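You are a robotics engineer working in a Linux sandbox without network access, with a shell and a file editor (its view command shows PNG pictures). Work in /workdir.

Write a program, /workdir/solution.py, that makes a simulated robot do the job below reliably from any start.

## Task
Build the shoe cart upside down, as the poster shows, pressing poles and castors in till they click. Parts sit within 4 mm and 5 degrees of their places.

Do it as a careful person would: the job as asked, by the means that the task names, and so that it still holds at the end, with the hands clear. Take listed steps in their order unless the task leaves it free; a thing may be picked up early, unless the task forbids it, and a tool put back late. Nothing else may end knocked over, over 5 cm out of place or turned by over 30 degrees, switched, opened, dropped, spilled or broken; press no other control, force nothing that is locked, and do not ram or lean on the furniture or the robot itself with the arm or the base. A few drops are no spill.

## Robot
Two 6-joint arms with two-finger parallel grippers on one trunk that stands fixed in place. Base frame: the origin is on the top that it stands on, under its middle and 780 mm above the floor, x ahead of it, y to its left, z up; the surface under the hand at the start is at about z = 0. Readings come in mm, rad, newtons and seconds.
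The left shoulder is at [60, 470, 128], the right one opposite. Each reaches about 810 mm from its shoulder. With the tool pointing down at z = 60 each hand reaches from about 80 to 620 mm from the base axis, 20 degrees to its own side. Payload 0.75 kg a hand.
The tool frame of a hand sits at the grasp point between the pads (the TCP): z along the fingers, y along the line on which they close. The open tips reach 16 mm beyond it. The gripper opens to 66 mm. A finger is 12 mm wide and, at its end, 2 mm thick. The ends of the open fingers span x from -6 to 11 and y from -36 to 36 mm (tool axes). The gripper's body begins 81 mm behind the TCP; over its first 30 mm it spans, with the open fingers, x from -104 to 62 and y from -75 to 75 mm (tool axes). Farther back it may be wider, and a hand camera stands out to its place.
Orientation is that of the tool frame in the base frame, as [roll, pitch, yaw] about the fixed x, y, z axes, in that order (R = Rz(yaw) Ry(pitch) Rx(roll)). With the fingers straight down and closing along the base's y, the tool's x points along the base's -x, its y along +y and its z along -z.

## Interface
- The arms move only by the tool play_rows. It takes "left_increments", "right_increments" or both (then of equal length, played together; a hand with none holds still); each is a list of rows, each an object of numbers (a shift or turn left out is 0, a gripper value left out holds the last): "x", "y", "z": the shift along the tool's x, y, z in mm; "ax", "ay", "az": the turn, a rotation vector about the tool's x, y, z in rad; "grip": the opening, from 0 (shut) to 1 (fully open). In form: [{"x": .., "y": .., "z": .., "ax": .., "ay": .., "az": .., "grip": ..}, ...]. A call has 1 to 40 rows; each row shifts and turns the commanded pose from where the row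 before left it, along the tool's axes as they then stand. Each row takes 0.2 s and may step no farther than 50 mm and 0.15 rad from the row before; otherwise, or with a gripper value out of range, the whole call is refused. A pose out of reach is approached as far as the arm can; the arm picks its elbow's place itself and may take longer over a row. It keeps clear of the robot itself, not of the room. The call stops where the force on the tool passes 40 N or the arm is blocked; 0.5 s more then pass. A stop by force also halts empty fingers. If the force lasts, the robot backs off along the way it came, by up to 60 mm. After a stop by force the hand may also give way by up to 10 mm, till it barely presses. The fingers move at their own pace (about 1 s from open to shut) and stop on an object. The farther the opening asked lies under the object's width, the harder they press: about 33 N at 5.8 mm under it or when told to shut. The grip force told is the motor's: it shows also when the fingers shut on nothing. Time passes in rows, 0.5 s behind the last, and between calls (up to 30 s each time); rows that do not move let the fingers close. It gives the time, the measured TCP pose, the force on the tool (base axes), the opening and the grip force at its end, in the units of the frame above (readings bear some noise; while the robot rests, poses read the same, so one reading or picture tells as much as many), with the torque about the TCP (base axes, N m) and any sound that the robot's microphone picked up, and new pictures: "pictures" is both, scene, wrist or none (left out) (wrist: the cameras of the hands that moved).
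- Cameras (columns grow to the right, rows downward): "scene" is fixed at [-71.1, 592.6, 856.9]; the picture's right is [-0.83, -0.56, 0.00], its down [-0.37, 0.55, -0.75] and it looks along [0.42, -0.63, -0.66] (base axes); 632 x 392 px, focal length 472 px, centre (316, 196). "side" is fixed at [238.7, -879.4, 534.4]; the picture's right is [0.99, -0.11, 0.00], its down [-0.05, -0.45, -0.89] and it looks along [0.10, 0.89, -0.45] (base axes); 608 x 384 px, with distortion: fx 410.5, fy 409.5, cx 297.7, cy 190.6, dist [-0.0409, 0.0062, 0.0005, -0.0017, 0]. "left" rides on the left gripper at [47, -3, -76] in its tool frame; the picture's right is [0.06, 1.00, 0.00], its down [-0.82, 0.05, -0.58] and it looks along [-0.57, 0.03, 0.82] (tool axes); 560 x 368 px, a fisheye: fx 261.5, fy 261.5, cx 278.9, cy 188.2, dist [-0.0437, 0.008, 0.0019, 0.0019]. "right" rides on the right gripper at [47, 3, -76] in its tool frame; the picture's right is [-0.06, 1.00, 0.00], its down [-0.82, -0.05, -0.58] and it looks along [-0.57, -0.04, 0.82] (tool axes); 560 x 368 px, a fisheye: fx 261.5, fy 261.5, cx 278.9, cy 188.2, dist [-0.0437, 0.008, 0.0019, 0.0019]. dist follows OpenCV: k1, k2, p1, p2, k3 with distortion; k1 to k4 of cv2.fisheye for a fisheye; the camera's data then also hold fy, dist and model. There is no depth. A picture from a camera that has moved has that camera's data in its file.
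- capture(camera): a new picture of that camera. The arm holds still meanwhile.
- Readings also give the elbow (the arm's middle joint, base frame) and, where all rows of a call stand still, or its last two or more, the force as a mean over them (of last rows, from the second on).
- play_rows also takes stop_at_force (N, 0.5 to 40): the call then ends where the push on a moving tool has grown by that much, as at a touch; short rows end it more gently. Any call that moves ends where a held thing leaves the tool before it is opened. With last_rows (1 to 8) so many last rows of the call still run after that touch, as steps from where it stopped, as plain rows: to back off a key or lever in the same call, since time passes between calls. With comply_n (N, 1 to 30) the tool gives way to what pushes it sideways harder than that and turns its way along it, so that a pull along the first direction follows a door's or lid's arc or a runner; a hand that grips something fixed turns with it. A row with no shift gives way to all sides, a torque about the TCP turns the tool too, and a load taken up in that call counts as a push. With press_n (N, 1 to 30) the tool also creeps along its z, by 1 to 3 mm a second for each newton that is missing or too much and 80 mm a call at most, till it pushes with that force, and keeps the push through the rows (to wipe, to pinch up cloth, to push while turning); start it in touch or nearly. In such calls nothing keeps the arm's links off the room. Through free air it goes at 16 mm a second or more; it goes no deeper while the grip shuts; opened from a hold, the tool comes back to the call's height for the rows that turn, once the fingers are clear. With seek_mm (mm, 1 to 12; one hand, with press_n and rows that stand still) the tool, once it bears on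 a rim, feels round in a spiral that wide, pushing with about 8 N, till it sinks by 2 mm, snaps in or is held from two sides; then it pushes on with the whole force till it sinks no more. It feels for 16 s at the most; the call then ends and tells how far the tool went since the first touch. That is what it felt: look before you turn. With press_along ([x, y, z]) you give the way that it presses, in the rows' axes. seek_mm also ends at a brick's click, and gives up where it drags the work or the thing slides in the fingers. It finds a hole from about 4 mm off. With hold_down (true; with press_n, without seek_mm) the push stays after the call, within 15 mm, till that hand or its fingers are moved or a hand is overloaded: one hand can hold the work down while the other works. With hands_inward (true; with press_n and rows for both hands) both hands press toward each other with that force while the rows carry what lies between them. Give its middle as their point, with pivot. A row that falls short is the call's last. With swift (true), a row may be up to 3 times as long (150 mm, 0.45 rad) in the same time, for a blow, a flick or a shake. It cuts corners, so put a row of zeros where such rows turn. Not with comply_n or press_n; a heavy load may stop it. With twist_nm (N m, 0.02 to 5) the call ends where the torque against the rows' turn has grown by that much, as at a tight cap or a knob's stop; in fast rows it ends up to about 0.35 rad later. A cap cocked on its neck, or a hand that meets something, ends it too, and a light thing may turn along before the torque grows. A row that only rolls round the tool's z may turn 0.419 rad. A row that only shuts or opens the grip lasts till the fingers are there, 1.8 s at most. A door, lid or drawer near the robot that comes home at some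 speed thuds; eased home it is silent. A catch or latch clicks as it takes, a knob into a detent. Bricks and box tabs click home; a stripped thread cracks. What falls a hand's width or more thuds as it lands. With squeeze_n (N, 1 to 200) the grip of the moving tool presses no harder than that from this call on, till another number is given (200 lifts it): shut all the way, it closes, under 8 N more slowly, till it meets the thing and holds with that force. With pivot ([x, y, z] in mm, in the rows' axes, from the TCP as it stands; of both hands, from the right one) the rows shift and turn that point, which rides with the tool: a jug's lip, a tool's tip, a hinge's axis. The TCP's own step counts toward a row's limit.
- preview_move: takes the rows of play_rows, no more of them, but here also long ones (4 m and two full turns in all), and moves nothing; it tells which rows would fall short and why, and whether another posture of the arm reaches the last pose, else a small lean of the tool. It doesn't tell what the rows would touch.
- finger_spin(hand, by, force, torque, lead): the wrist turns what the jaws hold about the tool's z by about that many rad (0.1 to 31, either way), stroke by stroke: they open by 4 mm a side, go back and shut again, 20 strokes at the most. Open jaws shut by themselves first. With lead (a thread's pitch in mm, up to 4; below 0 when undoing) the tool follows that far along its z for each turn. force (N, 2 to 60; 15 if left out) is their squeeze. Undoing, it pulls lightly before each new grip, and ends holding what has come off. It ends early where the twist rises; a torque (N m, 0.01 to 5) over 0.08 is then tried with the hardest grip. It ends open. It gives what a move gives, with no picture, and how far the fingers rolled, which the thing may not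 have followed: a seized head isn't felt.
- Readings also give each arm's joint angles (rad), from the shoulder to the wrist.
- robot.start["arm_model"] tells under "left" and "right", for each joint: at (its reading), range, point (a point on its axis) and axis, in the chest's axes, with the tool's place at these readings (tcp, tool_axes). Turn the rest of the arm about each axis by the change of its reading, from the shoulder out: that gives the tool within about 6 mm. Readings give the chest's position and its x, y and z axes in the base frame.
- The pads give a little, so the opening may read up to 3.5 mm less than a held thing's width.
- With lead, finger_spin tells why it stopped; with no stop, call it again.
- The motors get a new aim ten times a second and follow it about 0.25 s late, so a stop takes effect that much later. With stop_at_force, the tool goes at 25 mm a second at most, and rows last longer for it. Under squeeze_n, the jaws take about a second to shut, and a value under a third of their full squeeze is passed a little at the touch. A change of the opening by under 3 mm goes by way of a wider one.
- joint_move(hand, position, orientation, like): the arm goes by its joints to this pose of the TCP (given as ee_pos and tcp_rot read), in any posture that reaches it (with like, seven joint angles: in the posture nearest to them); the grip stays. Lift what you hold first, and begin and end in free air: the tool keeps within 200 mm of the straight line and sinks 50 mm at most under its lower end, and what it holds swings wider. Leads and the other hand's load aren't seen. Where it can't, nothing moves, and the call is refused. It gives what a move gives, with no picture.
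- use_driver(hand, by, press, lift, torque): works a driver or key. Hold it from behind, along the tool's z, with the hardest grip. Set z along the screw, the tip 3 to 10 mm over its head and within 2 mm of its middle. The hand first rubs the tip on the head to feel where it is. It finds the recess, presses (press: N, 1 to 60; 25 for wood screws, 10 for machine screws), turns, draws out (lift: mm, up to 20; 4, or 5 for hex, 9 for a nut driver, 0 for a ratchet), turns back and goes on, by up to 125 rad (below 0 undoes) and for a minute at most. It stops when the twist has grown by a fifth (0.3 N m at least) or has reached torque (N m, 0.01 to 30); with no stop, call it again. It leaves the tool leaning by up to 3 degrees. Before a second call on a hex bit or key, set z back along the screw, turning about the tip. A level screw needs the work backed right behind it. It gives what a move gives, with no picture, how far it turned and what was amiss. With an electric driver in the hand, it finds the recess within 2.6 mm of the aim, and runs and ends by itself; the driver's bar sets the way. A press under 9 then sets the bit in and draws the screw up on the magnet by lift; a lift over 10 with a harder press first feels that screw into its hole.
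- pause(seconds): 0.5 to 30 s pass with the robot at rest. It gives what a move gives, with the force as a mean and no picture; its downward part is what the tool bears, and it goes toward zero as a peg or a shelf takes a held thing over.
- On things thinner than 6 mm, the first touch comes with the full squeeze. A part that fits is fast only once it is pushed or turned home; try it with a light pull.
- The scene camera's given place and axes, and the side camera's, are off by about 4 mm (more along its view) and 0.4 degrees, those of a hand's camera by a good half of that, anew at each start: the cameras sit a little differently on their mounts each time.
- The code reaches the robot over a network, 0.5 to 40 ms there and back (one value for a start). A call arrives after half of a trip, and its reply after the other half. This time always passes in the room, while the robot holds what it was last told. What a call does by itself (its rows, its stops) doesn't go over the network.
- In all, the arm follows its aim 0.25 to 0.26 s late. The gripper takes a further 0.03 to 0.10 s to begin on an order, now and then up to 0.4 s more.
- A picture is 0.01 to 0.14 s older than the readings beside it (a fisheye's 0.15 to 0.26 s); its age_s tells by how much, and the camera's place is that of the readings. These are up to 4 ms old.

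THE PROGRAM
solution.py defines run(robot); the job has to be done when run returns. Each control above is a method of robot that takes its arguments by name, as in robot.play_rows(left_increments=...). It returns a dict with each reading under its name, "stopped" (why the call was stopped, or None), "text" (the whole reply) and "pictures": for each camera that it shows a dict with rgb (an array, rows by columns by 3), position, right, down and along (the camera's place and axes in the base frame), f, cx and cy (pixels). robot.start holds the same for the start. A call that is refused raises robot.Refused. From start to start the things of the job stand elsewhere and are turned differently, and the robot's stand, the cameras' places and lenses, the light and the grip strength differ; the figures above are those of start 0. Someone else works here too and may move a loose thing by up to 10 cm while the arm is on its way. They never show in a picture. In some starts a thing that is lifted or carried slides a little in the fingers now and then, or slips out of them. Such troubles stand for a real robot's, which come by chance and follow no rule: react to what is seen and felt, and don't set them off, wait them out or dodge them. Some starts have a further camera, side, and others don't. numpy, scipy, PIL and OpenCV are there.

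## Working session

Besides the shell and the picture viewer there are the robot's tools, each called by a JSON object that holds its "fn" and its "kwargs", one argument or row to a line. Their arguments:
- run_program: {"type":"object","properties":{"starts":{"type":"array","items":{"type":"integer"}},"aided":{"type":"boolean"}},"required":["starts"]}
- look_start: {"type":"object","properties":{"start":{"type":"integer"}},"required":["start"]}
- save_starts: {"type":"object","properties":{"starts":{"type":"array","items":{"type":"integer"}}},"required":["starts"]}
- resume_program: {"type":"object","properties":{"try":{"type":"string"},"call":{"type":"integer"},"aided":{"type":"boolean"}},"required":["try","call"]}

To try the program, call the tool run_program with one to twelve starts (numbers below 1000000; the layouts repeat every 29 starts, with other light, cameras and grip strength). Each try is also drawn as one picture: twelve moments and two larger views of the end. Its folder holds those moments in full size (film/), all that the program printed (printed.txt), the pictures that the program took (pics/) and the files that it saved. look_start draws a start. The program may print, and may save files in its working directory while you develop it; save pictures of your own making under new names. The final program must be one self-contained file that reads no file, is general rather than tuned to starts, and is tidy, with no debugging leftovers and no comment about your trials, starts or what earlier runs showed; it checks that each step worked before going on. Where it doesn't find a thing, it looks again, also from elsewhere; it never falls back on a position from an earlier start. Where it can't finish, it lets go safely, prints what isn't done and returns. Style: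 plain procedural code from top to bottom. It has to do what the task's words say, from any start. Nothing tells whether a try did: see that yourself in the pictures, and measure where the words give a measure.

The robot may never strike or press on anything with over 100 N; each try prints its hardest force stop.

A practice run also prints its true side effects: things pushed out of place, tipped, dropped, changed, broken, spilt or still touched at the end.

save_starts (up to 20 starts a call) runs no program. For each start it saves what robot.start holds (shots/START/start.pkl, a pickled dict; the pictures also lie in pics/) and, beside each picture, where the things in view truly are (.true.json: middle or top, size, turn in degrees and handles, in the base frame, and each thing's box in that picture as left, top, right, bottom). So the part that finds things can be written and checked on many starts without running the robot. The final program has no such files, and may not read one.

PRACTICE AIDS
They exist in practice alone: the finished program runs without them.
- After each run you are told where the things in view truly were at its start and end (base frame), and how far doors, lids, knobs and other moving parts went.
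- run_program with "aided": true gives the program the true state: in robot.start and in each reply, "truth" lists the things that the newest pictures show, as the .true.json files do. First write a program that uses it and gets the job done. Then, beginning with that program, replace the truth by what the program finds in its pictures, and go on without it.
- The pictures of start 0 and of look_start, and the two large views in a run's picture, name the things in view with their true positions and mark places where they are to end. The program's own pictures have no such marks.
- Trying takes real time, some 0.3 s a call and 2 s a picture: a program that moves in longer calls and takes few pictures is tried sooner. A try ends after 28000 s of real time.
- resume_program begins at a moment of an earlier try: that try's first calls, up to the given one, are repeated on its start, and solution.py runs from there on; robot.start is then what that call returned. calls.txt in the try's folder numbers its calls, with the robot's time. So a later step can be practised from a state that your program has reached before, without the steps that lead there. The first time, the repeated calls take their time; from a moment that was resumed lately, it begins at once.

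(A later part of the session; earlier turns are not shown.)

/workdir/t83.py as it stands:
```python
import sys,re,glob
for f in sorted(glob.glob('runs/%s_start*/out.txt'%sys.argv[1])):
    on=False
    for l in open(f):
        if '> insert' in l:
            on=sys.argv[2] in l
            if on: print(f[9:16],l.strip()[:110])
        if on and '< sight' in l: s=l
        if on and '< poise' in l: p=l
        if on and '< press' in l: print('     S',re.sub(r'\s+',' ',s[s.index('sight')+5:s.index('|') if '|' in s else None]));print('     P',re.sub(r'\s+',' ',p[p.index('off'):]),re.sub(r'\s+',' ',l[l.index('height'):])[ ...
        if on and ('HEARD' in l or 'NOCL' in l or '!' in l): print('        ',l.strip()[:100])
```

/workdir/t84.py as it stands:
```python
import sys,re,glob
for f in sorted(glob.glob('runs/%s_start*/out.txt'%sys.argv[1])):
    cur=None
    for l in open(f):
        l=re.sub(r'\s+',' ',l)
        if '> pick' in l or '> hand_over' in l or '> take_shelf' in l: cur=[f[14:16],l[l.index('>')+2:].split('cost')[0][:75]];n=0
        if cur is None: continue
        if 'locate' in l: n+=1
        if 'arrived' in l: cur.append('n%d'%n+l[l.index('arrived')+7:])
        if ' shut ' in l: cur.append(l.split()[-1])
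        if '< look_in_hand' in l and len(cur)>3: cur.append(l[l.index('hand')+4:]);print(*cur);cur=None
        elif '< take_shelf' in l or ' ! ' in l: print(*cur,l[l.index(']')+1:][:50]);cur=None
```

```bash
cd /workdir; python t83.py 032 castor; python t84.py 032 | cut -c1-220
```

```text
start30 [561 1644s]  > insert castor left 0 w35 [-6. -0. 46.] z[ 1.  -0.  -0.1]
         [584 1712s]    HEARD ['heard: snap']
     S  v137 off [-0.2 -0.8 6.8] tilt [0.1 0.2] local [3.1 1.8 0.1] doubt 0.3 sc [0.63, 0.55] 
     P off [-0.5 -0. 7.1] tilt [ 0.2 -0. ]  height 0.71 [-0.7 -0.9] F [ 4. -2.3 0.7] 11.6/2 5.5/1 2.1/3 1.4/5 0.7/10 -0.1/1 
start30 [602 1758s]  > insert castor right 1 w35 [-4.  0. 51.] z[ 0.9  0.  -0.5]
         [620 1818s]    HEARD ['heard: snap']
     S  v144 off [ 0.1 -0.4 12.3] tilt [0.1 0. ] local [ 5.3 4.9 -2.4] doubt 0.53 sc [0.59, 0.66] 
     P off [0.8 0.2 7.9] tilt [-0. 0.2]  height 1.82 [-0.1 -1.1] F [ 0.5 0.1 -3.1] 11.9/4 7.6/4 1.8/4 1.8/3 1.8/2 1.8/-3 
start30 [659 1921s]  > insert castor left 2 w35 [ 4. -0. 50.] z[-0.3 -0.  -0.9]
         [679 1982s]    HEARD ['heard: snap']
     S  v156 off [-1.5 -1.4 9.1] tilt [-0.2 -0.1] local [ 4.8 -3. -1.4] doubt 0.75 sc [0.51, 0.58] 
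     P off [-0.4 0. 8. ] tilt [-0.1 -0.2]  height 0.76 [-0.6 -0.2] F [ 0. 3.5 -7.9] 11.8/5 7.5/5 2.5/5 2.5/7 1.9/4 0.8/13 0.8/-8 
start30 [699 2025s]  > insert castor right 3 w35 [ 1.  1. 47.] z[ 0.8  0.  -0.6]
         [722 2082s]    HEARD ['heard: snap']
     S  v166 off [-0. -0.1 6.7] tilt [-2.3 -0.3] local [ 1.2 3.1 -2. ] doubt 0.29 sc [0.54, 0.51] 
     P off [0.6 0.4 7.3] tilt [ 0.2 -0.1]  height 0.75 [0.8 0.5] F [ 1.2 -0.7 -2.1] 12.5/3 9.0/2 2.4/3 1.1/4 0.7/5 0.7/-2 
start32 [564 1695s]  > insert castor left 0 w35 [-4.  0. 49.] z[ 1.  -0.  -0.1]
     S  v138 off [-0.2 0.8 7.5] tilt [ 0.2 -0. ] local [-1.1 -2.6 -3.5] doubt 0.57 sc [0.58, 0.55] 
     P off [-0. 0.4 7.8] tilt [0.3 0.2]  height 1.57 [-0.6 2.6] F [-1.2 0.7 -0.4] 15.2/2 15.8/1 12.6/1 8.6/1 1.1/3 0.8/4 1.6/7 1.6/11 2.0/-0 
         [588 1766s]   NOCLICK 1
     S  v142 off [3.6 1.4 3.6] tilt [-0.5 1.1] local [-1.9 -2. 0.3] doubt 0.17 sc [0.56, 0.52] 
     P off [-1. 0.3 7.8] tilt [0.2 0. ]  height -2.92 [-1.2 1.4] F [0.7 1.1 0.3] 13.8/1 12.4/1 12.0/2 10.0/0 1.8/2 -0.4/1 -1.1/3 -2.3/5 -2.1/6 -2.9/10 -2.9/0 
         [610 1826s]   NOCLICK 2
     S  v148 off [ 1.2 1.1 10.7] tilt [ 0.2 -0.2] local [-0.7 -2.8 -2.7] doubt 0.61 sc [0.5, 0.57] 
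     P off [-0.7 -0.2 7.2] tilt [-0. -0.1]  height 3.27 [ 0.7 -0.1] F [0. 0.5 0.4] 12.6/1 9.2/2 3.5/6 3.8/7 3.3/9 3.3/12 3.3/18 2.8/0 
         [634 1900s]   NOCLICK 3
         [635 1901s]   HEARD ['heard: thud']
start32 [694 2059s]  > insert castor right 1 w35 [ 1. -0. 48.] z[1.  0.  0.2]
         [712 2113s]    HEARD ['heard: snap']
     S  v164 off [1.9 0.4 4.9] tilt [-0.4 -0.4] local [-1.5 1.3 -0.1] doubt 0.26 sc [0.58, 0.58] 
     P off [-0.4 -0.7 7.5] tilt [-0.1 0.3]  height 0.1 [-0.4 -1.9] F [3.3 1.9 0.6] 12.0/2 9.5/2 1.4/3 0.1/4 0.1/1 
start32 [750 2191s]  > insert castor left 2 w35 [-3.  0. 49.] z[ 0.6 -0.  -0.8]
         [770 2244s]    HEARD ['heard: snap']
     S  v176 off [-0.2 0. 7.6] tilt [-0. -0.4] local [ 1.2 -3. 0.6] doubt 0.19 sc [0.62, 0.62] 
     P off [-0.4 -0.3 7.7] tilt [0.3 0.2]  height 0.58 [-0.7 -0. ] F [ 0.5 -1. -2.7] 12.9/3 9.1/2 4.7/4 2.0/3 1.9/4 0.6/8 0.6/-3 
start32 [788 2275s]  > insert castor right 3 w35 [ 4. -0. 47.] z[-0.3 -0.  -0.9]
         [807 2338s]    HEARD ['heard: snap']
     S  v183 off [ 3.4 -1.8 11.2] tilt [0.4 0.6] local [ 1.3 -0.6 -2.3] doubt 0.51 sc [0.57, 0.55] 
     P off [0.6 0.4 7. ] tilt [-0. -0.1]  height 1.23 [ 0. -0.5] F [ 0.4 1.4 -0.9] 11.8/4 7.3/5 2.8/4 2.0/6 1.2/6 1.2/-1 
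start34 [666 1950s]  > insert castor left 0 w35 [-3.  0. 45.] z[0.9 0.  0.5]
         [686 2011s]    HEARD ['heard: snap']
     S  v157 off [0.1 0.6 6. ] tilt [ 0.2 -2.1] local [-0.7 3. 3.6] doubt 0.07 sc [0.55, 0.66] 
     P off [-0.1 0.1 8. ] tilt [-0.1 0.1]  height 0.12 [1.1 1.3] F [ 5.3 -2.1 3. ] 11.9/1 6.3/2 4.0/2 2.3/5 1.8/4 0.1/10 -0.1/3 
start34 [744 2127s]  > insert castor right 1 w35 [-3. -1. 43.] z[1. 0. 0.]
         [773 2196s]    HEARD ['heard: snap']
     S  v175 off [-0.8 0.4 9. ] tilt [-0.1 0.2] local [ 4.7 -1.5 0.5] doubt 0.37 sc [0.56, 0.56] 
     P off [ 0.2 -0.4 8.9] tilt [-0.1 -0. ]  height 0.19 [-2.9 0.8] F [-3.6 -1.7 -2.5] 14.8/1 12.5/1 12.3/0 11.2/1 11.3/0 3.8/1 0.8/6 0.3/8 0.2/10 0.1/-2 
start34 [812 2288s]  > insert castor left 2 w35 [ 3.  1. 44.] z[ 0.9 -0.   0.5]
         [831 2352s]    HEARD ['heard: snap']
     S  v187 off [2.8 0.5 5.8] tilt [-0.4 -0. ] local [-1. 3.2 2.9] doubt 0.5 sc [0.54, 0.42] 
     P off [-0.1 0.2 7.6] tilt [0.2 0.2]  height 1.54 [0.5 1.6] F [ 2.4 -1.6 -1.8] 12.2/2 8.1/1 3.1/3 1.5/5 1.0/-2 
start34 [871 2456s]  > insert castor left 3 w35 [ 3. -0. 43.] z[ 0.9 -0.   0.5]
         [892 2522s]    HEARD ['heard: snap']
     S  v199 off [0.5 0. 6.2] tilt [-0.5 -0.1] local [0.1 2. 3.1] doubt 0.21 sc [0.53, 0.59] 
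     P off [-0.6 0.4 7.7] tilt [ 0.2 -0.1]  height 1.98 [-0.6 0.5] F [0.7 3.7 1.4] 13.6/1 11.5/1 8.2/2 3.5/4 2.0/1 2.0/1 
start36 [807 2599s]  > insert castor left 0 w35 [-3. -0. 44.] z[ 0.8 -0.   0.6]
         [829 2724s]    HEARD ['heard: snap']
     S  v195 off [-0. 0. 7.8] tilt [0.3 0.3] local [ 0.7 1.7 -0.4] doubt 0.29 sc [0.49, 0.67] 
     P off [-0.4 0.6 8.6] tilt [-0.3 0. ]  height 0.68 [-0.8 0.6] F [-2.7 -1.2 -0.5] 11.9/1 8.1/1 2.4/2 2.5/4 0.7/9 0.7/-0 
start36 [846 2765s]  > insert castor right 1 w35 [ 0. -0. 46.] z[ 1.   0.  -0.1]
     S  v202 off [-2.4 0.7 9.6] tilt [0.5 1.1] local [ 4.3 -1.3 -3.4] doubt 0.01 sc [0.54, 0.47] 
     P off [-1.5 1. 7.9] tilt [ 0.3 -0.1]  height 0.19 [-4.4 0. ] F [4.3 2.5 3.3] 11.4/2 7.8/-0 1.9/1 1.9/1 0.9/-1 -0.5/8 0.2/10 0.2/10 0.2/3 
         [872 2844s]   NOCLICK 1
     S  v206 off [-1.2 3.9 7. ] tilt [0.4 0.2] local [ 3. -1.9 -4.1] doubt 0.03 sc [0.59, 0.5] 
     P off [-1.2 0.8 8.8] tilt [-0.1 0. ]  height 0.95 [-2.9 1. ] F [-1.6 -0.3 0.1] 12.0/1 7.5/1 1.5/2 0.9/2 1.3/3 0.2/8 0.2/7 1.0/12 1.4/0 
         [896 2926s]   NOCLICK 2
         [915 2985s]    HEARD ['heard: snap']
     S  v210 off [ 2.7 -0.3 6.9] tilt [-0.2 -0.1] local [ 3.1 -2. -4.4] doubt 0.41 sc [0.6, 0.46] 
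     P off [-0.2 -0.1 6.6] tilt [0.1 0.1]  height 1.08 [-0.6 0.5] F [-4.3 -1.1 -3.3] 13.7/2 10.9/2 6.2/1 5.4/1 2.4/3 1.9/4 1.1/6 0.3/-3 
start36 [954 3098s]  > insert castor left 2 w35 [ 4. -1. 48.] z[-0.3  0.  -0.9]
         [976 3179s]    HEARD ['heard: snap']
     S  v222 off [-2.4 -0.7 9.3] tilt [-0.1 -0. ] local [-2.1 -0.5 -1.3] doubt 0.83 sc [0.52, 0.47] 
     P off [-0.6 0.5 7.8] tilt [-0.1 -0.1]  height 0.74 [-1.2 -1.8] F [ 0.2 0.2 -1.3] 11.5/4 7.2/4 3.4/3 1.9/5 1.9/6 0.7/7 0.7/-1 
         [993 3218s]  ! pick out of the right arm's reach
         [993 3218s] ! fit_next out of the right arm's reach
start36 [996 3226s]  > insert castor right 3 w35 [ 6.  0. 44.] z[ 0.7  0.  -0.7]
         [1015 3280s]    HEARD ['heard: snap']
     S  v229 off [-1.3 2.1 9.7] tilt [-0.2 -0.1] local [-1. -0.7 -2. ] doubt 0.32 sc [0.62, 0.62] 
     P off [-0.5 -0.7 5.7] tilt [-0.1 0.1]  height 0.68 [ 0.1 -0.8] F [0.6 4.8 5.7] 11.1/3 6.3/3 1.7/4 0.7/6 0.7/5 0.7/6 
start39 [542 1725s]  > insert castor left 0 w35 [-3. -0. 46.] z[0.9 0.  0.5]
         [563 1788s]    HEARD ['heard: snap']
     S  v127 off [-0.5 -0.5 6.6] tilt [0.1 0.8] local [ 4. -3.3 -2.4] doubt 0.26 sc [0.55, 0.67] 
     P off [0.2 0.7 9.7] tilt [ 0.3 -0.3]  height 2.14 [1. 1.3] F [-2.4 3. -2. ] 13.6/2 12.0/2 8.7/2 2.1/2 2.1/5 2.1/9 2.1/-2 
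start39 [585 1843s]  > insert castor right 1 w35 [ 0.  1. 47.] z[ 0.8  0.  -0.6]
         [609 1916s]    HEARD ['heard: snap']
     S  v137 off [0.7 1. 9.2] tilt [-0.1 0.5] local [0.7 5.1 0.6] doubt 0.26 sc [0.54, 0.62] 
     P off [ 0.4 -0. 9.1] tilt [-0. -0.2]  height -0.13 [-0.4 -1.9] F [2.7 1.9 0.9] 13.4/3 10.8/3 1.8/3 1.5/5 -0.1/6 -0.1/1 
start39 [628 1957s]  > insert castor right 2 w35 [-2. -1. 48.] z[ 1.   0.  -0.1]
         [652 2031s]    HEARD ['heard: snap']
     S  v147 off [ 1.5 -0.7 7.5] tilt [0.6 0.2] local [-2.8 -0.6 -2.4] doubt 0.46 sc [0.51, 0.64] 
     P off [ 0.4 -0.7 8.1] tilt [-0.1 0. ]  height 4.04 [ 1.9 -0.4] F [-0.8 -1.3 -0.4] 10.9/2 4.7/3 3.7/4 4.0/9 4.0/-0 
start39 [670 2073s]  > insert castor right 3 w35 [ 3. -1. 49.] z[-0.4 -0.  -0.9]
     S  v158 off [-3.6 -0.4 8.5] tilt [0.1 0.4] local [-3.1 4.8 -1.5] doubt 0.4 sc [0.41, 0.53] 
     P off [-0.2 0.8 8.1] tilt [0.1 0.1]  height 1.6 [ 0.5 -2.3] F [2.5 4.1 8.3] 11.2/4 6.6/4 3.8/5 2.9/7 2.7/10 1.9/10 1.6/14 2.1/8 
         [706 2166s]   NOCLICK 1
     S  v162 off [2.4 0.1 8.9] tilt [ 0. -0.4] local [-2.9 1.5 -1.1] doubt 0.14 sc [0.19, 0.58] 
     P off [ 0.1 -0.6 8.2] tilt [-0.2 -0.3]  height 1.48 [ 0.1 -0.6] F [ 0.3 0.4 -1.4] 13.1/4 10.8/4 5.6/3 3.7/5 3.7/6 3.7/4 2.7/7 1.4/12 1.5/16 1.5/-1 
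         [726 2208s]   NOCLICK 2
         [744 2243s]    HEARD ['heard: snap']
     S  v166 off [ 2.6 -0.6 9.1] tilt [ 0.1 -0.4] local [-2.9 2.7 -1. ] doubt 0.67 sc [0.52, 0.56] 
     P off [-0.3 -0.7 10.1] tilt [ 0.1 -0.3]  height 1.72 [-0.6 0.3] F [ 1.4 -2.5 -6.9] 14.4/4 13.0/5 12.2/4 9.5/4 3.1/5 1.7/8 1.7/-7 
start41 [703 2076s]  > insert castor left 0 w35 [ 2. -1. 46.] z[ 0.8 -0.   0.5]
         [721 2133s]    HEARD ['heard: snap']
         [722 2137s]    HEARD ['heard: pop']
     S  v166 off [ 0.4 -0.8 3.9] tilt [ 0.3 -0. ] local [ 2.6 2.3 -1.7] doubt 0.1 sc [0.55, 0.54] 
     P off [ 0.8 -0.9 7.8] tilt [0.2 0.2]  height 1.23 [ 0.5 -0.3] F [-4.8 1.7 -1.6] 11.0/2 2.5/1 3.0/3 1.2/12 1.3/-2 
start41 [743 2172s]  > insert castor right 1 w35 [-6. -1. 51.] z[ 1.   0.  -0.2]
         [770 2233s]    HEARD ['heard: snap']
     S  v176 off [ 0.4 -0.8 9.8] tilt [0. 0.4] local [-2. -0.4 -3.7] doubt 0.31 sc [0.58, 0.58] 
     P off [-0.1 0.9 9.9] tilt [ 0.1 -0. ]  height 2.12 [ 0.3 -3.1] F [ 0.1 -0.1 -2.5] 14.2/2 12.3/2 10.6/1 3.9/2 2.8/2 2.8/2 2.1/3 2.3/-2 
start41 [811 2334s]  > insert castor left 2 w35 [-2.  0. 48.] z[ 0.7  0.  -0.8]
         [836 2409s]    HEARD ['heard: snap']
         [837 2411s]    HEARD ['heard: pop']
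     S  v191 off [ 0.1 -0.4 8.2] tilt [-0.3 -0.4] local [ 4.3 -0.9 -2.1] doubt 0.43 sc [0.53, 0.6] 
     P off [ 0.5 -0.2 8. ] tilt [-0. -0.1]  height 1.4 [-0.5 -1.4] F [-1.8 1.4 0.2] 13.0/3 9.4/2 4.6/2 3.0/4 2.4/5 1.4/6 1.5/0 
start41 [855 2451s]  > insert castor right 3 w35 [-16.   1.  52.] z[ 0.9  0.  -0.4]
         [877 2509s]    HEARD ['heard: snap']
     S  v198 off [0.3 0.2 9.1] tilt [-0.7 -0.5] local [-1. -0.7 -4.9] doubt 0.48 sc [0.54, 0.52] 
     P off [-0.1 -0.4 7.9] tilt [-0. 0.1]  height 1.31 [-0.4 -0.9] F [-1.9 -1. -1.7] 12.9/2 9.4/2 3.6/2 1.9/3 2.2/4 1.3/4 1.3/-2 
start46 [535 1636s]  > insert castor left 0 w35 [-1. -0. 43.] z[ 0.9 -0.   0.5]
         [553 1699s]    HEARD ['heard: snap']
     S  v128 off [3.2 2.6 2.4] tilt [0.2 0.3] local [ 1.4 1.2 -0.7] doubt 0.44 sc [0.58, 0.56] 
     P off [-0.2 0.8 6.9] tilt [0. 0.1]  height -0.06 [0.3 1.8] F [ 3.9 -1.2 -0.6] 9.5/1 1.8/4 -0.1/6 -0.1/-1 
start46 [609 1846s]  > insert castor right 1 w35 [-1. -0. 46.] z[ 1.  -0.   0.2]
         [633 1917s]    HEARD ['heard: snap']
     S  v145 off [-0.7 0. 9.3] tilt [-0. 0.3] local [ 4.6 -4.6 -2.2] doubt 0.05 sc [0.59, 0.53] 
     P off [-0.1 0.1 7.9] tilt [ 0.1 -0.1]  height 2.17 [-1. 1.3] F [1.2 1.8 0.1] 12.7/2 9.7/1 3.2/4 3.1/6 2.2/10 2.2/0 
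         [641 1940s]  ! pick the castor is not where it was
         [641 1940s] ! fit_next the castor is not where it was
start46 [888 2536s]  > insert castor left 2 w35 [ 1. -0. 46.] z[ 1.  -0.   0.2]
         [907 2604s]    HEARD ['heard: snap']
         [908 2608s]    HEARD ['heard: pop']
     S  v225 off [ 3.4 -0.5 4. ] tilt [-0.1 -0.4] local [-3.9 0.1 0.1] doubt 0.19 sc [0.63, 0.54] 
     P off [ 0.3 -0. 6.7] tilt [0. 0.2]  height -0.66 [1.3 1.4] F [-0.3 -1.6 -0.5] 11.0/1 7.1/1 1.7/3 -0.7/7 -0.7/-0 
start46 [968 2760s]  > insert castor right 3 w35 [-3. -0. 49.] z[ 0.6  0.  -0.8]
         [987 2824s]    HEARD ['heard: snap']
     S  v241 off [4. 0.7 8.2] tilt [-0.3 -1.1] local [-2. 2.5 -0.7] doubt 0.47 sc [0.59, 0.58] 
     P off [0. 0.3 7.8] tilt [ 0. -0.]  height 0.6 [ 1.5 -0.7] F [-0.4 -3.2 -4.4] 12.8/3 9.0/3 2.9/3 2.2/4 0.6/6 0.6/-4 
30 pick pole@[ 385. -278. 29.] tilt 90 right w15 [ -4. 0. 141.] z[ 0.9 0. -0.3 n2 [ 1.1 0.6 -1.5 -0.1 0.1 -0.2]  13.6  v39 0.75 [ 2.3 1.1 -1.6 0. -0.4 -0. ] gap 13.6 
30 pick pole@[ 383. -398. 29.] tilt 89 right w15 [ -4. 0. 141.] z[ 0.9 0. -0.3 n3 [ 0.6 1.3 -1.6 -0. -0. 0.2]  13.9  v49 0.76 [-1. 1.2 -1.6 0.2 0.1 0.3] gap 13.9 
30 pick pole@[ 385. -317. 29.] tilt 90 right w15 [ -4. 0. 141.] z[ 0.9 0. -0.3 n2 [ 0.8 1.3 0.2 -0.1 0. 0.3]  12.5  v56 0.73 [-1. 1.3 0.7 0.7 0.2 0.1] gap 12.5 
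30 pick pole@[ 384. -358. 28.] tilt 90 right w15 [ -4. 0. 141.] z[ 0.9 0. -0.3 n3 [ 1. 0.6 -0.8 -0.2 0.1 0.1]  13.4  v66 0.74 [ 1.1 1.2 -1.6 -0.3 0.3 0.2] gap 13.4 
30 take_shelf 29  n2 [ 1.4 -0.5 -3.2 0.1 0.3 -0. ]  18.3  < take_shelf gap 18.3 | true [386.0, 268.0, 17.0]
30 take_shelf 46  n2 [ 0.3 0. -1.6 -0. 0.4 0.3]  22.5  < take_shelf gap 22.5 | true [375.0, 156.0, 116.0
30 pick sleeve@[ 440. -153. 27.] tilt 2 right w22 [-5. 0. 34.] z[ 0.5 0. -0.9] n3 [ 0.8 1. 0.6 0. 0.3 -0.1]  20.8  v84 0.66 [-0.5 1.1 2.8 0.2 0.6 -0.9] gap 20.8 
30 hand_over sleeve right 4.83  n2 [ 1.1 0.3 -0.7 0.1 0. 0.3]  22.0  v88 0.7 [ 1. 0.2 -0.2 -0.1 -3.1 0.1] gap 21.8 
30 pick sleeve@[ 362. -145. 27.] tilt 0 right w22 [-7. 0. 31.] z[ 0.8 0. -0.6] n3 [ 0.3 0.8 0. -0.3 -0.1 0.1]  21.6  v99 0.72 [ 0.2 0.6 0.2 -0.7 -2.4 0.7] gap 21.6 
30 pick sleeve@[ 198. -291. 19.] tilt 0 right w22 [-8. 0. 23.] z[ 0.8 0. -0.6] n2 [-0.1 -0.8 -2. 0.3 0. -0.1]  21.3  v109 0.63 [ 3.7 0.9 -6.3 -1. -3.7 -0.2] gap 21.3 
30 pick sleeve@[ 215. -187. 28.] tilt 0 right w22 [-5. 0. 26.] z[ 0.5 0. -0.9] n2 [-1.2 1.7 -0.7 -0.3 0.1 0.1]  21.9  v119 0.53 [-0.4 1. -0.3 -0.4 -0.5 0.8] gap 21.9 
30 pick castor@[ 484. -245. 24.] tilt 89 right w7 [ 4. 6. -1.] z[-0.5 -0.8 0.4 n2 [ 1. -0.5 -3. 0.3 0.3 -0.3]  6.4  v127 0.51 [ 2.5 2.6 -5.1 -0.4 -0.9 -2.2] gap 6.4 
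30 hand_over castor right 3.05  n2 [-0. -2.7 -3. 0.3 0.2 0.2]  35.2  v131 0.55 [-1.6 -0.2 -5.4 -1.3 2.7 5.5] gap 35.0 
30 pick castor@[ 261. -179. 54.] tilt 2 right w35 [ 0. 0. 48.] z[ 0.9 0. -0.5] n2 [-1.6 3.4 -2.3 -0.7 -0.2 -0.1]  34.4  v140 0.54 [-1.2 0.1 -5.5 -0.7 0.5 3.4] gap 34.4 
30 pick castor@[ 646. -168. 37.] tilt 116 right w7 [-4. -6. -1.] z[0.5 0.8 0.4 n2 [-1.2 0.1 -0.8 -0.1 -0.3 0.2]  4.7  v147 0.52 [ 1.4 1.4 3.5 0.2 -1.6 1.2] gap 4.7 
30 hand_over castor right 3.35  n3 [ 0.4 0.8 -0.5 -0.1 0.1 -0.3]  34.2  v152 0.61 [-0.3 0.4 -0.9 -0.9 -0.1 0.1] gap 34.2 
30 pick castor@[ 515. -180. 53.] tilt 2 right w35 [ 1. 0. 48.] z[ 0.6 0. -0.8] n3 [ 0.1 0.9 -0.3 -0.3 0.2 0.2]  34.6  v160 0.52 [ 0.9 0.7 1. -0.7 -10. 0.3] gap 34.6 
32 pick sleeve@[602. -54. 17.] tilt 2 right w22 [-6. 0. 32.] z[ 0.7 0. -0.7]  n2 [ 1.3 -0.7 -0.1 0.2 0.2 -0.2]  20.8  v34 0.58 [ 2. 0.2 -2. -0.7 -1.3 -0.3] gap 20.8 
32 pick pole@[ 390. -315. 29.] tilt 90 right w15 [ -4. 0. 141.] z[ 0.9 0. -0.3 n3 [-0. 1.4 -1.1 -0. 0.3 0.2]  14.3  v45 0.76 [ 0.3 0.3 -0.9 0.5 1.6 0.7] gap 14.3 
32 pick pole@[ 388. -394. 33.] tilt 91 right w15 [ -4. 0. 141.] z[ 0.9 0. -0.3 n3 [ 0.2 1.6 0.4 -0.2 0. 0.2]  13.9  v55 0.78 [-0.8 0.1 -0.1 -0.4 0.7 0.6] gap 13.9 
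32 pick pole@[ 387. -354. 31.] tilt 90 right w15 [ -4. 0. 141.] z[ 0.9 0. -0.3 n2 [-0. -0.2 0.1 -0.1 0.3 -0.3]  13.8  v64 0.77 [ 1.9 0.1 -0.8 -0.7 0.2 0.7] gap 13.8 
< truncated lines 160-178 >
...[ 0.2 0.2 -2.3 0.1 0.5 0.2]  15.2  v59 0.77 [ 1. 0.4 -9.4 -0.4 0.7 0.8] gap 15.2 
34 pick pole@[ 383. -201. 26.] tilt 90 right w15 [ -4. 0. 141.] z[ 0.9 0. -0.3 n3 [ 0.1 0.4 1.6 -0.2 -0.1 0.1]  14.5  v67 0.77 [ 0.4 0.6 0.8 -0.1 0.2 0.1] gap 14.5 
34 take_shelf 29  n2 [ 1.6 -0.6 -5.1 0. 0.1 0.2]  19.0  < take_shelf gap 19.0 | true [387.0, 319.0, 17.0]
34 take_shelf 46  n2 [-0.2 0.3 1. 0.1 -0.4 -0.1]  20.9  < take_shelf gap 20.9 | true [384.0, 209.0, 116.0
34 pick sleeve@[ 403. -142. 25.] tilt 0 right w22 [-5. 0. 34.] z[ 0.5 0. -0.9] n3 [ 0.5 -0.8 1.1 0.1 -0.1 -0.2]  21.3  v87 0.55 [-0.1 0.1 -0.6 -0. 0.3 0. ] gap 21.3 
34 hand_over sleeve right 3.87   ! hand_over the left hand does not see the sleeve
34 hand_over sleeve right 4.19   ! hand_over the left hand does not see the sleeve
34 pick sleeve@[168. -88. 12.] tilt 90 left w22 [-10. 0. 17.] z[1. 0. 0.]  n3 [-0.1 1.7 -3.8 -0.3 0.2 0.1]  20.0  ! look_in_hand the sleeve slipped out of the left
34 pick sleeve@[ 90. -94. 12.] tilt 91 left w22 [-10. 0. 17.] z[1. 0. 0.]  n2 [-0.8 2. -1.3 -0.2 0.3 -0.2]  21.9  v105 0.57 [ 4.1 -0.6 -1.3 -0.7 -4.4 -0.1] gap 21.9 
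34 pick sleeve@[ 319. -148. 30.] tilt 1 right w22 [-7. 0. 31.] z[ 0.8 0. -0.6] n2 [ 1.3 1. 0.2 0.1 0.1 -0.1]  21.8  v113 0.66 [ 1.8 0.6 1.1 -0.7 -2.8 -1.5] gap 21.8 
34 pick sleeve@[ 42. -149. 10.] tilt 91 right w22 [-10. 0. 17.] z[1. 0. 0.]  n2 [-0.8 -1.6 -0.2 0.2 -0.1 -0.1]  21.2  v121 0.52 [ 1.3 0.6 1.7 -0.2 1. 0.7] gap 21.2 
34 pick sleeve@[ 587. -227. 20.] tilt 1 right w22 [-5. 0. 26.] z[ 0.5 0. -0.9] n2 [-0.1 0.6 -0.7 -0.3 -0.1 -0.1]  21.5  v131 0.5 [ 1.1 0.4 -2.1 -0.1 -3.6 0.1] gap 21.5 
34 pick castor@[441. -84. 48.] tilt 16 right w43 [12. 0. 51.] z[ 0. -0. -1.]  n2 [ 1.4 -0.1 -0.7 0.2 0.2 0.1]  44.2  v141 0.56 [2.8 1.3 1.1 1.5 0.1 0.5] gap 43.6 
34 hand_over castor right 9.61  n2 [ 0.1 0.2 -2.7 0.3 0.2 0. ]  6.8  v145 0.55 [ 0.4 -0.8 -3.1 -1.3 1.4 0.4] gap 6.8 
34 hand_over castor left 5.84  n2 [ 0.2 0.2 -1.9 0.1 0.3 0.1]  40.7  v149 0.59 [ 2. -1. -1.8 -1.5 1.4 0.2] gap 40.7 
34 hand_over castor right 3.0  n2 [-0.1 -0.7 -0.8 0.1 0.1 -0.1]  34.4  v153 0.56 [ 1.6 -0.3 -2.7 0.3 0.2 -0.4] gap 34.4 
34 pick castor@[580. -95. 31.] tilt 49 right w35 [12. 0. 69.] z[ 0. 0. -1.]  n3 [-0.6 0.8 -0.9 0.1 -0. -0.1]  35.8  v161 0.5 [ 4. 1.3 -4.8 1.3 0.2 1.6] gap 35.9 
34 hand_over castor right 6.37  n2 [-0.6 1.4 -0.7 0. 0.1 -0.1]  6.5  v165 0.5 [-1.6 -0.1 -0.8 -0.7 -0.4 0.6] gap 6.5 
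34 hand_over castor left 2.56  n2 [-0.4 2.4 -2.8 0.1 0.1 -0.2]  35.0  v169 0.56 [-1.4 0.9 -3.9 0.9 -7.5 -1.4] gap 34.3 
34 pick castor@[ 257. -104. 54.] tilt 1 right w43 [13. -1. 51.] z[-0.3 0.3 -0. n2 [ 0.2 -0.6 -1.1 -0. 0. -0.3]  42.7  v178 0.57 [ 1.3 0.6 -2.5 -0.2 -2.1 0.3] gap 42.7 
34 hand_over castor right 3.82  n3 [ 0.4 0.2 -0.9 0. -0.2 0.1]  34.7  v183 0.52 [-1.6 -0.6 2.2 -2.7 1.6 1. ] gap 34.7 
34 pick castor@[ 340. -101. 54.] tilt 2 right w43 [13. -1. 51.] z[-0.3 0.3 -0. n2 [ 0.4 1.1 0.2 -0.2 0. -0.2]  43.0  v190 0.56 [-0.9 0.8 2.5 -1.3 2.3 0.3] gap 43.0 
34 hand_over castor right 5.73  n3 [-1.4 -1. -1.1 0.1 -0.1 -0. ]  34.3  v195 0.56 [-3. 0.3 1.3 -0. -1.6 -0.6] gap 34.3 
36 pick pole@[ 375. -308. 31.] tilt 91 right w15 [ -4. 0. 141.] z[ 0.9 0. -0.3 n2 [ 2.3 0.2 -1.6 -0.2 -0.1 0.4]  14.9  v33 0.73 [ 1.3 0.1 -1.4 0.9 0.2 -0.1] gap 14.3 
36 pick pole@[ 374. -348. 30.] tilt 90 right w15 [ -4. 0. 141.] z[ 0.9 0. -0.3 n3 [ 1.4 0.5 -0.8 0. -0. 0.2]  14.4  v43 0.73 [ 0.2 -0. -0.4 -0.2 -0.2 0.4] gap 14.4 
36 pick pole@[ 377. -268. 30.] tilt 91 right w15 [ -4. 0. 141.] z[ 0.9 0. -0.3 n2 [ 1. 1.8 -1.8 0.1 0.2 0.1]  14.4  v58 0.74 [-0.2 0. -1.3 0. 1.6 0.2] gap 14.3 
36 pick pole@[ 372. -388. 29.] tilt 90 right w15 [ -4. 0. 141.] z[ 0.9 0. -0.3 n3 [-0.3 1.7 -1. 0.1 -0.1 0.1]  14.3  v68 0.76 [-0.8 0. -0.5 0. -0.1 0.2] gap 14.3 
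36 take_shelf 29  n2 [ 0.1 -0.1 -7.4 0.3 -0.1 0.2]  18.7  < take_shelf gap 18.7 | true [386.0, 268.0, 17.0]
36 take_shelf 46  n3 [ 0.5 -1.4 -0.3 0.1 -0.1 -0.2]  20.7  < take_shelf gap 20.7 | true [392.0, 171.0, 116.0
36 pick sleeve@[ 376. -223. 25.] tilt 1 right w22 [-5. 0. 34.] z[ 0.5 0. -0.9] n2 [ 0.6 -1.5 1. 0.1 -0.2 0.5]  22.0  v90 0.65 [ 0.3 -0. 0.4 0. 0.1 -0. ] gap 22.0 
36 hand_over sleeve right 4.21   ! hand_over the left hand does not see the sleeve
36 hand_over sleeve right 4.47   ! hand_over the left hand does not see the sleeve
36 pick sleeve@[ 140. -295. 21.] tilt 0 right w22 [-5. 0. 34.] z[ 0.5 0. -0.9] n2 [-0.1 0.6 -3.4 -0. -0.3 0.1]  21.0  v102 0.57 [ 2.8 0.1 -7.2 0.6 3.2 -0. ] gap 21.0 
36 hand_over sleeve right 3.51   ! hand_over the left hand does not see the sleeve
36 hand_over sleeve right 3.72   ! hand_over the left hand does not see the sleeve
36 pick sleeve@[ 135. -282. 23.] tilt 2 left w22 [-7. 0. 31.] z[ 0.8 0. -0.6]  n3 [-1.6 1. -0.5 -0.2 0. 0.1]  21.9  v116 0.71 [ 0.2 0.3 -1.5 -0.2 -2.7 0.2] gap 21.9 
36 pick sleeve@[ 233. -225. 31.] tilt 1 right w22 [-8. 0. 23.] z[ 0.8 0. -0.6] n3 [-1.1 0.3 -0.9 -0.1 -0.1 -0.4]  21.8  v127 0.67 [ 0.4 0.2 -2.1 -0. -4.9 -0.9] gap 21.8 
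36 pick sleeve@[ 595. -176. 18.] tilt 87 right w22 [-9. 0. 20.] z[ 0.9 0. -0.3 n3 [-1.5 -0.1 -1.2 -0.2 -0.2 0.2]  21.1  v136 0.57 [-3.6 -0.2 -0.3 -0.5 -1.2 -0. ] gap 21.1 
36 pick sleeve@[ 322. -226. 27.] tilt 1 right w22 [-5. 0. 26.] z[ 0.5 0. -0.9] n3 [-0.4 0.6 2. -0.2 0.2 0.1]  21.4  v145 0.5 [ 1.3 0.3 2. 0.9 -2.5 0.1] gap 21.4 
36 pick castor@[ 291. -114. 17.] tilt 90 right w43 [14. -4. 48.] z[-0.5 0.8 -0  ! pick the castor is not where it was 
36 pick castor@[ 175. -204. 21.] tilt 91 right w43 [15. 3. 49.] z[-0.6 -0.5 -0 n2 [-0.3 -0.4 1.3 -0.5 -0.3 0. ]  39.9  v178 0.52 [-2.8 -1.2 6. 1.8 0.2 -0.1] gap 39.9 
36 hand_over castor right 4.45  n2 [ 2.2 -0. -0.8 -0. 0.2 -0.1]  34.3  v182 0.53 [-4.5 0.5 -4.2 -0.1 11. 0.2] gap 34.2 
36 hand_over castor left 5.82  n2 [ 0.6 0.4 0.4 -0.1 -0.2 0.1]  40.3  v186 0.54 [ 1.8 -1.1 2.3 0.7 -0. 0.3] gap 39.3 
36 hand_over castor right 3.11  n3 [ 0.1 0.9 -1.4 -0.1 -0. 0.2]  34.6  v191 0.56 [ 1. 0.2 -2.7 -1.4 6.4 -0.4] gap 34.6 
36 pick castor@[ 482. -217. 34.] tilt 51 right w35 [ 0. 0. 47.] z[ 1. 0. -0.2] n2 [-1. -0. 1.7 0.2 -0. 0.2]  34.3  v198 0.6 [-0.7 0. 0.5 0.2 3.5 0.1] gap 34.3 
36 pick castor@[ 544. -125. 18.] tilt 100 right w7 [-3. -6. -5.] z[0.3 0.6 0.8 n3 [-1.4 -0.2 0.6 -0. -0.3 0. ]  6.3  v214 0.55 [-1.1 0.1 0.3 -0.9 -0.3 0.5] gap 6.2 
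36 hand_over castor right 2.83  n2 [-1.3 2.1 0.1 0. 0.2 0.2]  34.5  v218 0.62 [0.3 0.6 0.8 0.4 0.4 2.4] gap 34.5 
36 pick castor@[ 619. -278. 26.] tilt 50 right w35 [ 1. 0. 48.] z[ 0.6 0. -0.8 n2 [-1.3 -1.3 3.7 0.3 0.2 0. ]  34.4  ! pick out of the right arm's reach 
39 pick pole@[ 336. -314. 31.] tilt 90 right w15 [ -4. 0. 141.] z[ 0.9 0. -0.3 n2 [-1.5 -0.6 -0.6 -0.3 -0. -0.3]  13.8  v35 0.72 [ 0.8 0.8 -1.3 -0.1 -0.2 0.3] gap 13.8 
39 pick pole@[ 334. -273. 30.] tilt 90 right w15 [ -4. 0. 141.] z[ 0.9 0. -0.3 n3 [-0.7 -1.5 -0.5 0.2 0.3 -0.1]  13.5  v45 0.72 [ 1.5 0.7 -0.7 -0.6 -0.1 -0.1] gap 13.5 
39 pick pole@[ 335. -393. 33.] tilt 88 right w15 [ -4. 0. 141.] z[ 0.9 0. -0.3 n3 [ 2.2 -0.6 -2.1 0.3 0.3 0. ]  14.3  v53 0.62 [ 0.9 0.9 -4.7 -0.5 -0.5 0.2] gap 14.4 
39 pick pole@[ 336. -354. 29.] tilt 90 right w15 [ -4. 0. 141.] z[ 0.9 0. -0.3 n3 [ 1.7 0.2 1.5 -0.2 0. 0. ]  12.2  v63 0.73 [-0.1 0.7 2.1 0.5 0. -0.2] gap 12.2 
39 take_shelf 29  n2 [ 0.6 -0.8 -1.5 -0.1 -0.1 0. ]  18.4  < take_shelf gap 18.4 | true [336.0, 268.0, 17.0]
39 take_shelf 46  n2 [ 1. 0.3 -1.2 0.1 0.1 0. ]  23.8  < take_shelf gap 23.8 | true [326.0, 164.0, 116.0
39 pick sleeve@[ 146. -265. 19.] tilt 1 left w22 [-7. 0. 31.] z[ 0.8 0. -0.6]  n3 [ 0.6 -0.4 -0.5 0. 0.3 0.3]  21.9  v81 0.68 [ 0.8 0.3 -0.7 -0.2 -2. 0.2] gap 21.9 
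39 pick sleeve@[ 250. -227. 27.] tilt 1 right w22 [-8. 0. 23.] z[ 0.8 0. -0.6] n2 [-0.3 -1.5 -1.6 0.1 -0.1 -0.5]  21.8  v89 0.63 [ 0.2 0.6 -0.8 -0.1 -1.9 -0.9] gap 21.8 
39 pick sleeve@[ 127. -180. 11.] tilt 90 right w22 [-10. 0. 17.] z[1. 0. 0.]  n3 [-1. 0. -0.9 0.1 0.1 -0.1]  21.4  v100 0.54 [-2.3 0.7 -0.1 -0.2 -0.6 0.6] gap 21.4 
39 pick sleeve@[ 536. -230. 21.] tilt 0 right w22 [-5. 0. 26.] z[ 0.5 0. -0.9] n2 [ 0.7 -0.8 -0.9 -0.2 -0.2 0.1]  21.6  v110 0.52 [ 1.1 0.3 -2.6 -0.6 -1.7 -0.5] gap 21.6 
39 pick castor@[ 293. -172. 57.] tilt 1 right w43 [13. 0. 51.] z[-0.3 -0. -1.  n2 [ 0.6 0.9 -1.8 -0.3 0.2 0.1]  42.7  v118 0.58 [-0.2 1. -1.4 -0.3 0.3 -0. ] gap 42.7 
39 hand_over castor right 3.54  n3 [ 0. -0.3 -0.2 -0. 0.1 -0.4]  34.4  v123 0.6 [ 2.4 0.4 -2.1 0.1 -2.5 -0.3] gap 34.4 
39 pick castor@[ 378. -174. 55.] tilt 2 right w35 [ 0. 0. 48.] z[ 0.9 0. -0.5] n3 [ 1.4 -0.2 -0.3 0.2 -0.1 -0.6]  34.9  v131 0.52 [ 0.9 0.6 0.6 -0.1 4.1 -1.7] gap 34.9 
39 pick castor@[ 395. -231. 40.] tilt 46 right w35 [ 0. 0. 47.] z[ 1. 0. -0.2] n3 [ 1.9 1.7 -1.1 -0. 0.3 -0.2]  34.5  v141 0.62 [ 1.4 0.9 -2.2 0.6 2.8 -0.1] gap 34.5 
39 pick castor@[ 458. -148. 51.] tilt 15 right w35 [ 4. 0. 49.] z[-0.3 0. -0.9 n2 [ 1.2 3. 0.5 -0.2 -0.1 -0.2]  35.0  v150 0.52 [-0.7 0.7 -0.3 -1.7 -1.8 2.6] gap 35.0 
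41 pick pole@[ 346. -284. 30.] tilt 90 right w15 [ -4. 0. 175.] z[1. 0. 0.]  n2 [ 0.8 -1.4 0.4 -0. -0.4 0.3]  12.3  v35 0.74 [2.1 1.3 0. 0.8 0.3 0.3] gap 12.3 
41 pick pole@[ 349. -324. 29.] tilt 90 right w15 [ -4. 0. 140.] z[1. 0. 0.]  n3 [ 0.4 -0.1 -1.3 0.3 0.1 -0. ]  13.7  v47 0.74 [ 2.6 1.3 -2.5 -0.5 -0.1 0.5] gap 13.6 
41 pick pole@[ 344. -244. 30.] tilt 90 right w15 [ -4. 0. 141.] z[ 0.9 0. -0.3 n2 [ 1.7 2.2 -1.4 0.2 0.6 0. ]  13.7  v56 0.75 [ 1.9 1.4 -0.9 0.5 0.5 0.2] gap 13.7 
41 pick pole@[ 351. -363. 30.] tilt 90 right w15 [ -4. 0. 140.] z[1. 0. 0.]  n3 [ 0.9 0.1 -1.4 -0.2 0. 0. ]  13.5  v66 0.75 [ 1.2 1.4 -1.9 0.7 -0.1 0.5] gap 13.5 
41 take_shelf 29  n2 [-1.2 -1.9 -3.1 0.1 -0. 0.2]  18.3  < take_shelf gap 18.3 | true [386.0, 268.0, 17.0]
41 take_shelf 46  n3 [-0.4 -0.3 -0.3 -0. 0.3 -0. ]  21.9  < take_shelf gap 21.9 | true [383.0, 172.0, 116.0
41 pick sleeve@[ 250. -214. 29.] tilt 0 right w22 [-5. 0. 34.] z[ 0.5 0. -0.9] n2 [ 1.4 0.7 -1.4 0.1 -0.3 0. ]  21.4  v104 0.58 [ 3.3 1. -4.1 -0.4 0.4 0.4] gap 21.2 
41 hand_over sleeve right 3.48   ! hand_over the left hand does not see the sleeve
41 hand_over sleeve right 4.16   ! hand_over the left hand does not see the sleeve
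41 pick sleeve@[ 427. -183. 27.] tilt 0 right w22 [-5. 0. 34.] z[ 0.5 0. -0.9] n2 [-1.7 0. -0.7 -0.4 -0.2 0. ]  21.7  v116 0.59 [-2.1 1.2 0.2 0.3 2.9 0.1] gap 21.7 
41 hand_over sleeve right 4.41  n2 [-1.1 -0.4 0. 0.3 -0.1 -0.1]  21.0  v120 0.7 [-0.5 0.2 -1.3 -0.1 -3.2 0. ] gap 21.0 
41 pick sleeve@[ 553. -218. 17.] tilt 88 right w22 [-9. 0. 20.] z[ 0.9 0. -0.3 n2 [ 0.7 -0.8 0.4 0.2 0.3 -0.1]  21.9  v128 0.6 [-0. 1.3 1.2 0.6 -0.1 0.7] gap 21.9 
41 pick sleeve@[ 105. -102. 20.] tilt 3 left w22 [-2. 0. 32.] z[ 0.3 0. -1. ]  n3 [ 2.5 2.3 2.1 -0.1 0.5 -0.1]  21.7  v139 0.55 [ 3.6 0.3 -0.5 -0.1 0. -0.5] gap 21.7 
41 pick sleeve@[ 380. -191. 26.] tilt 2 right w22 [-5. 0. 26.] z[ 0.5 0. -0.9] n3 [ 0.4 1.5 -0.9 -0.1 0.2 -0.1]  21.8  v148 0.57 [ 2.5 1.4 -5.5 0.8 -1.5 0.1] gap 21.8 
41 pick castor@[ 289. -147. 53.] tilt 2 right w43 [13. 0. 51.] z[-0.3 -0. -1.  n2 [-0. 1.5 0.5 0.1 0. 0.2]  42.5  v158 0.57 [-1.4 1.6 1.2 0. 0. 0.7] gap 42.5 
41 hand_over castor right 3.93  n2 [-0.1 0.8 0.2 -0.1 -0.1 0. ]  34.2  v162 0.54 [ 0.4 0.6 1.7 -0.9 1.9 1. ] gap 34.2 
41 pick castor@[ 603. -147. 32.] tilt 45 right w35 [ 0. 0. 47.] z[ 1. 0. -0.2] n3 [ 0.5 1.9 -1.5 -0.1 0. -0.3]  34.1  v170 0.6 [ 2.8 1.4 -7.1 1.1 -2.2 0.1] gap 34.0 
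41 pick castor@[ 542. -157. 17.] tilt 90 right w7 [ 4. 6. -1.] z[-0.5 -0.8 0.4 n3 [-0.1 -1.6 -2. 0.1 0.2 0.2]  6.5  v180 0.53 [-0.4 1.7 -2.6 0.9 1.2 -0.3] gap 6.4 
41 hand_over castor right 2.74  n3 [ 0.4 -0.4 -0.7 0.1 0.2 0.5]  34.2  v185 0.6 [ 2.6 0.3 -1.5 -0.4 -1.3 -0.2] gap 34.2 
41 pick castor@[ 208. -155. 52.] tilt 2 right w35 [ 1. 0. 48.] z[ 0.6 0. -0.8] n2 [-0.1 0.9 -0.4 0.1 0.2 0.3]  34.3  v194 0.49 [ 10.7 0.7 -15.1 -0.9 -26. 0.5] gap 34.2 
46 pick pole@[ 337. -341. 28.] tilt 90 right w15 [ -4. 0. 175.] z[1. 0. 0.]  n2 [ 0.6 -0.5 0.1 0. 0. -0.1]  12.6  v33 0.77 [ 1.6 0.1 1.5 0.7 -0.4 -0.3] gap 12.6 
46 pick pole@[ 336. -221. 27.] tilt 90 right w15 [ -4. 0. 141.] z[ 0.9 0. -0.3 n2 [ 1. 0.2 0.3 0. -0. -0.2]  13.5  v42 0.75 [ 0.4 0.1 1.3 -0.1 0.9 0.4] gap 13.4 
46 pick pole@[ 338. -261. 27.] tilt 90 right w15 [ -4. 0. 141.] z[ 0.9 0. -0.3 n2 [ 0.7 -0.4 0.7 0.1 -0.2 0.1]  13.9  v49 0.75 [ 1. 0.1 0.5 0.5 -0. -0. ] gap 13.9 
46 pick pole@[ 338. -302. 26.] tilt 90 right w15 [ -4. 0. 141.] z[ 0.9 0. -0.3 n3 [ 0.6 -0.8 0.1 0.1 -0.1 -0. ]  13.5  v59 0.76 [0.6 0.1 1. 0. 0.1 0.1] gap 13.5 
46 take_shelf 29  n2 [-0.3 -0.2 -1.7 -0.3 -0. -0.3]  19.1  < take_shelf gap 19.1 | true [344.0, 318.0, 17.0]
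46 take_shelf 46  n3 [ 0.9 -1.9 -0.4 -0.4 0.2 -0. ]  22.4  < take_shelf gap 22.4 | true [332.0, 220.0, 115.0
46 pick sleeve@[499. -93. 23.] tilt 0 right w22 [-5. 0. 34.] z[ 0.5 0. -0.9]  n3 [ 1.2 -0.3 0.7 0.4 0.6 -0.3]  21.9  v78 0.49 [ 0.9 0.5 0.8 1.9 19.3 -0.1] gap 21.9 
46 hand_over sleeve right 3.69  n2 [ 0.7 0.8 -1.1 -0.2 0.1 -0.4]  21.9  v82 0.54 [ 3.7 0.2 -1.9 -0.4 -12.3 0.1] gap 21.9 
46 pick sleeve@[ 431. -184. 24.] tilt 1 right w22 [-8. 0. 23.] z[ 0.8 0. -0.6] n3 [-1.2 0.7 0.8 -0.3 -0.4 -0.2]  21.6  v91 0.67 [ 1.3 0. -0.1 -0. 0.2 0. ] gap 21.6 
46 pick sleeve@[ 532. -147. 10.] tilt 90 right w22 [-9. 0. 20.] z[ 0.9 0. -0.3 n3 [0.8 0.3 0.4 0.1 0.1 0.1]  21.9  v100 0.56 [ 0.1 0.1 3.4 -1.3 -2. -0.3] gap 21.9 
46 pick sleeve@[ 554. -121. 13.] tilt 0 right w22 [-5. 0. 34.] z[ 0.5 0. -0.9] n3 [-0.5 -0.8 0.8 0.4 -0. -0.3]  21.1  v111 0.5 [ 1.3 0.4 0.3 1. -0.1 0.1] gap 21.1 
46 pick castor@[ 293. -122. 54.] tilt 3 right w43 [13. 0. 51.] z[-0.3 -0. -1.  n2 [ 0.8 0.3 -0.8 0.1 -0. -0.1]  42.8  v119 0.63 [1.1 0.8 0.4 1.2 0.2 0.9] gap 42.8 
46 hand_over castor right 4.18  n3 [-0.6 1.5 -1.5 -0. 0. 0. ]  34.2  v124 0.55 [-1.3 0.1 -1.8 -0. -0.5 -0. ] gap 34.2 
46 pick castor@[571. -54. 28.] tilt 47 right w35 [ 0. 0. 45.] z[1. 0. 0.2]  n2 [ 0.7 0.8 -0.3 -0.3 -0.3 0.3]  34.2  v131 0.49 [ 1.3 -0. -1.4 1.1 0. 0.4] gap 34.2 
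46 hand_over castor right 5.9  n2 [-0.9 -1.8 -0.2 -0.1 0.2 0.4]  6.7  v135 0.54 [-1.4 -0.1 -1.1 -0.1 -0.9 -0.2] gap 6.7 
46 hand_over castor left 2.52  n2 [-0.2 0.7 -1.1 -0.3 -0.3 -0.2]  34.4  v139 0.56 [ 0.8 0.2 -0.8 -0. -0.5 0. ] gap 34.4 
46 pick castor@[574. -57. 29.] tilt 48 right w35 [ 0. 0. 45.] z[1. 0. 0.2]   ! pick the castor is not where it was 
46 pick castor@[ 130. -152. 19.] tilt 89 right w43 [15. 3. 49.] z[-0.6 -0.5 -0 n2 [-1.3 -0.5 0.2 0.5 -0.6 -0.6]  40.8  v216 0.58 [-0.3 -0.9 -2. 0.9 -1. -0.7] gap 40.8 
46 hand_over castor right 3.53  n3 [ 0.5 0.1 -0. -0.1 0.2 -0.4]  34.3  v221 0.54 [ 0.4 0. 1.1 -1.4 3. 0.6] gap 34.3 
46 pick castor@[421. -99. 47.] tilt 16 right w35 [ 4. 0. 49.] z[-0.3 0. -0.9]  n3 [-1.1 -0.3 0.4 -0.1 -0. -0.2]  34.4  v229 0.59 [-1.8 0. 0.9 0.5 0.4 -0.7] gap 34.4 
46 hand_over castor right 6.91  n2 [-1.6 -0.2 0.4 0.2 -0.1 0.1]  6.4  v233 0.51 [-1.1 -0.3 -2.2 -1.6 0.4 -1.2] gap 6.5 
46 hand_over castor left 2.74  n2 [ 0.3 -0.4 -0.1 -0.2 0.2 -0.1]  34.8  v237 0.57 [ 2.1 -0.2 -3.2 -0.9 0.8 0.9] gap 34.8 
```

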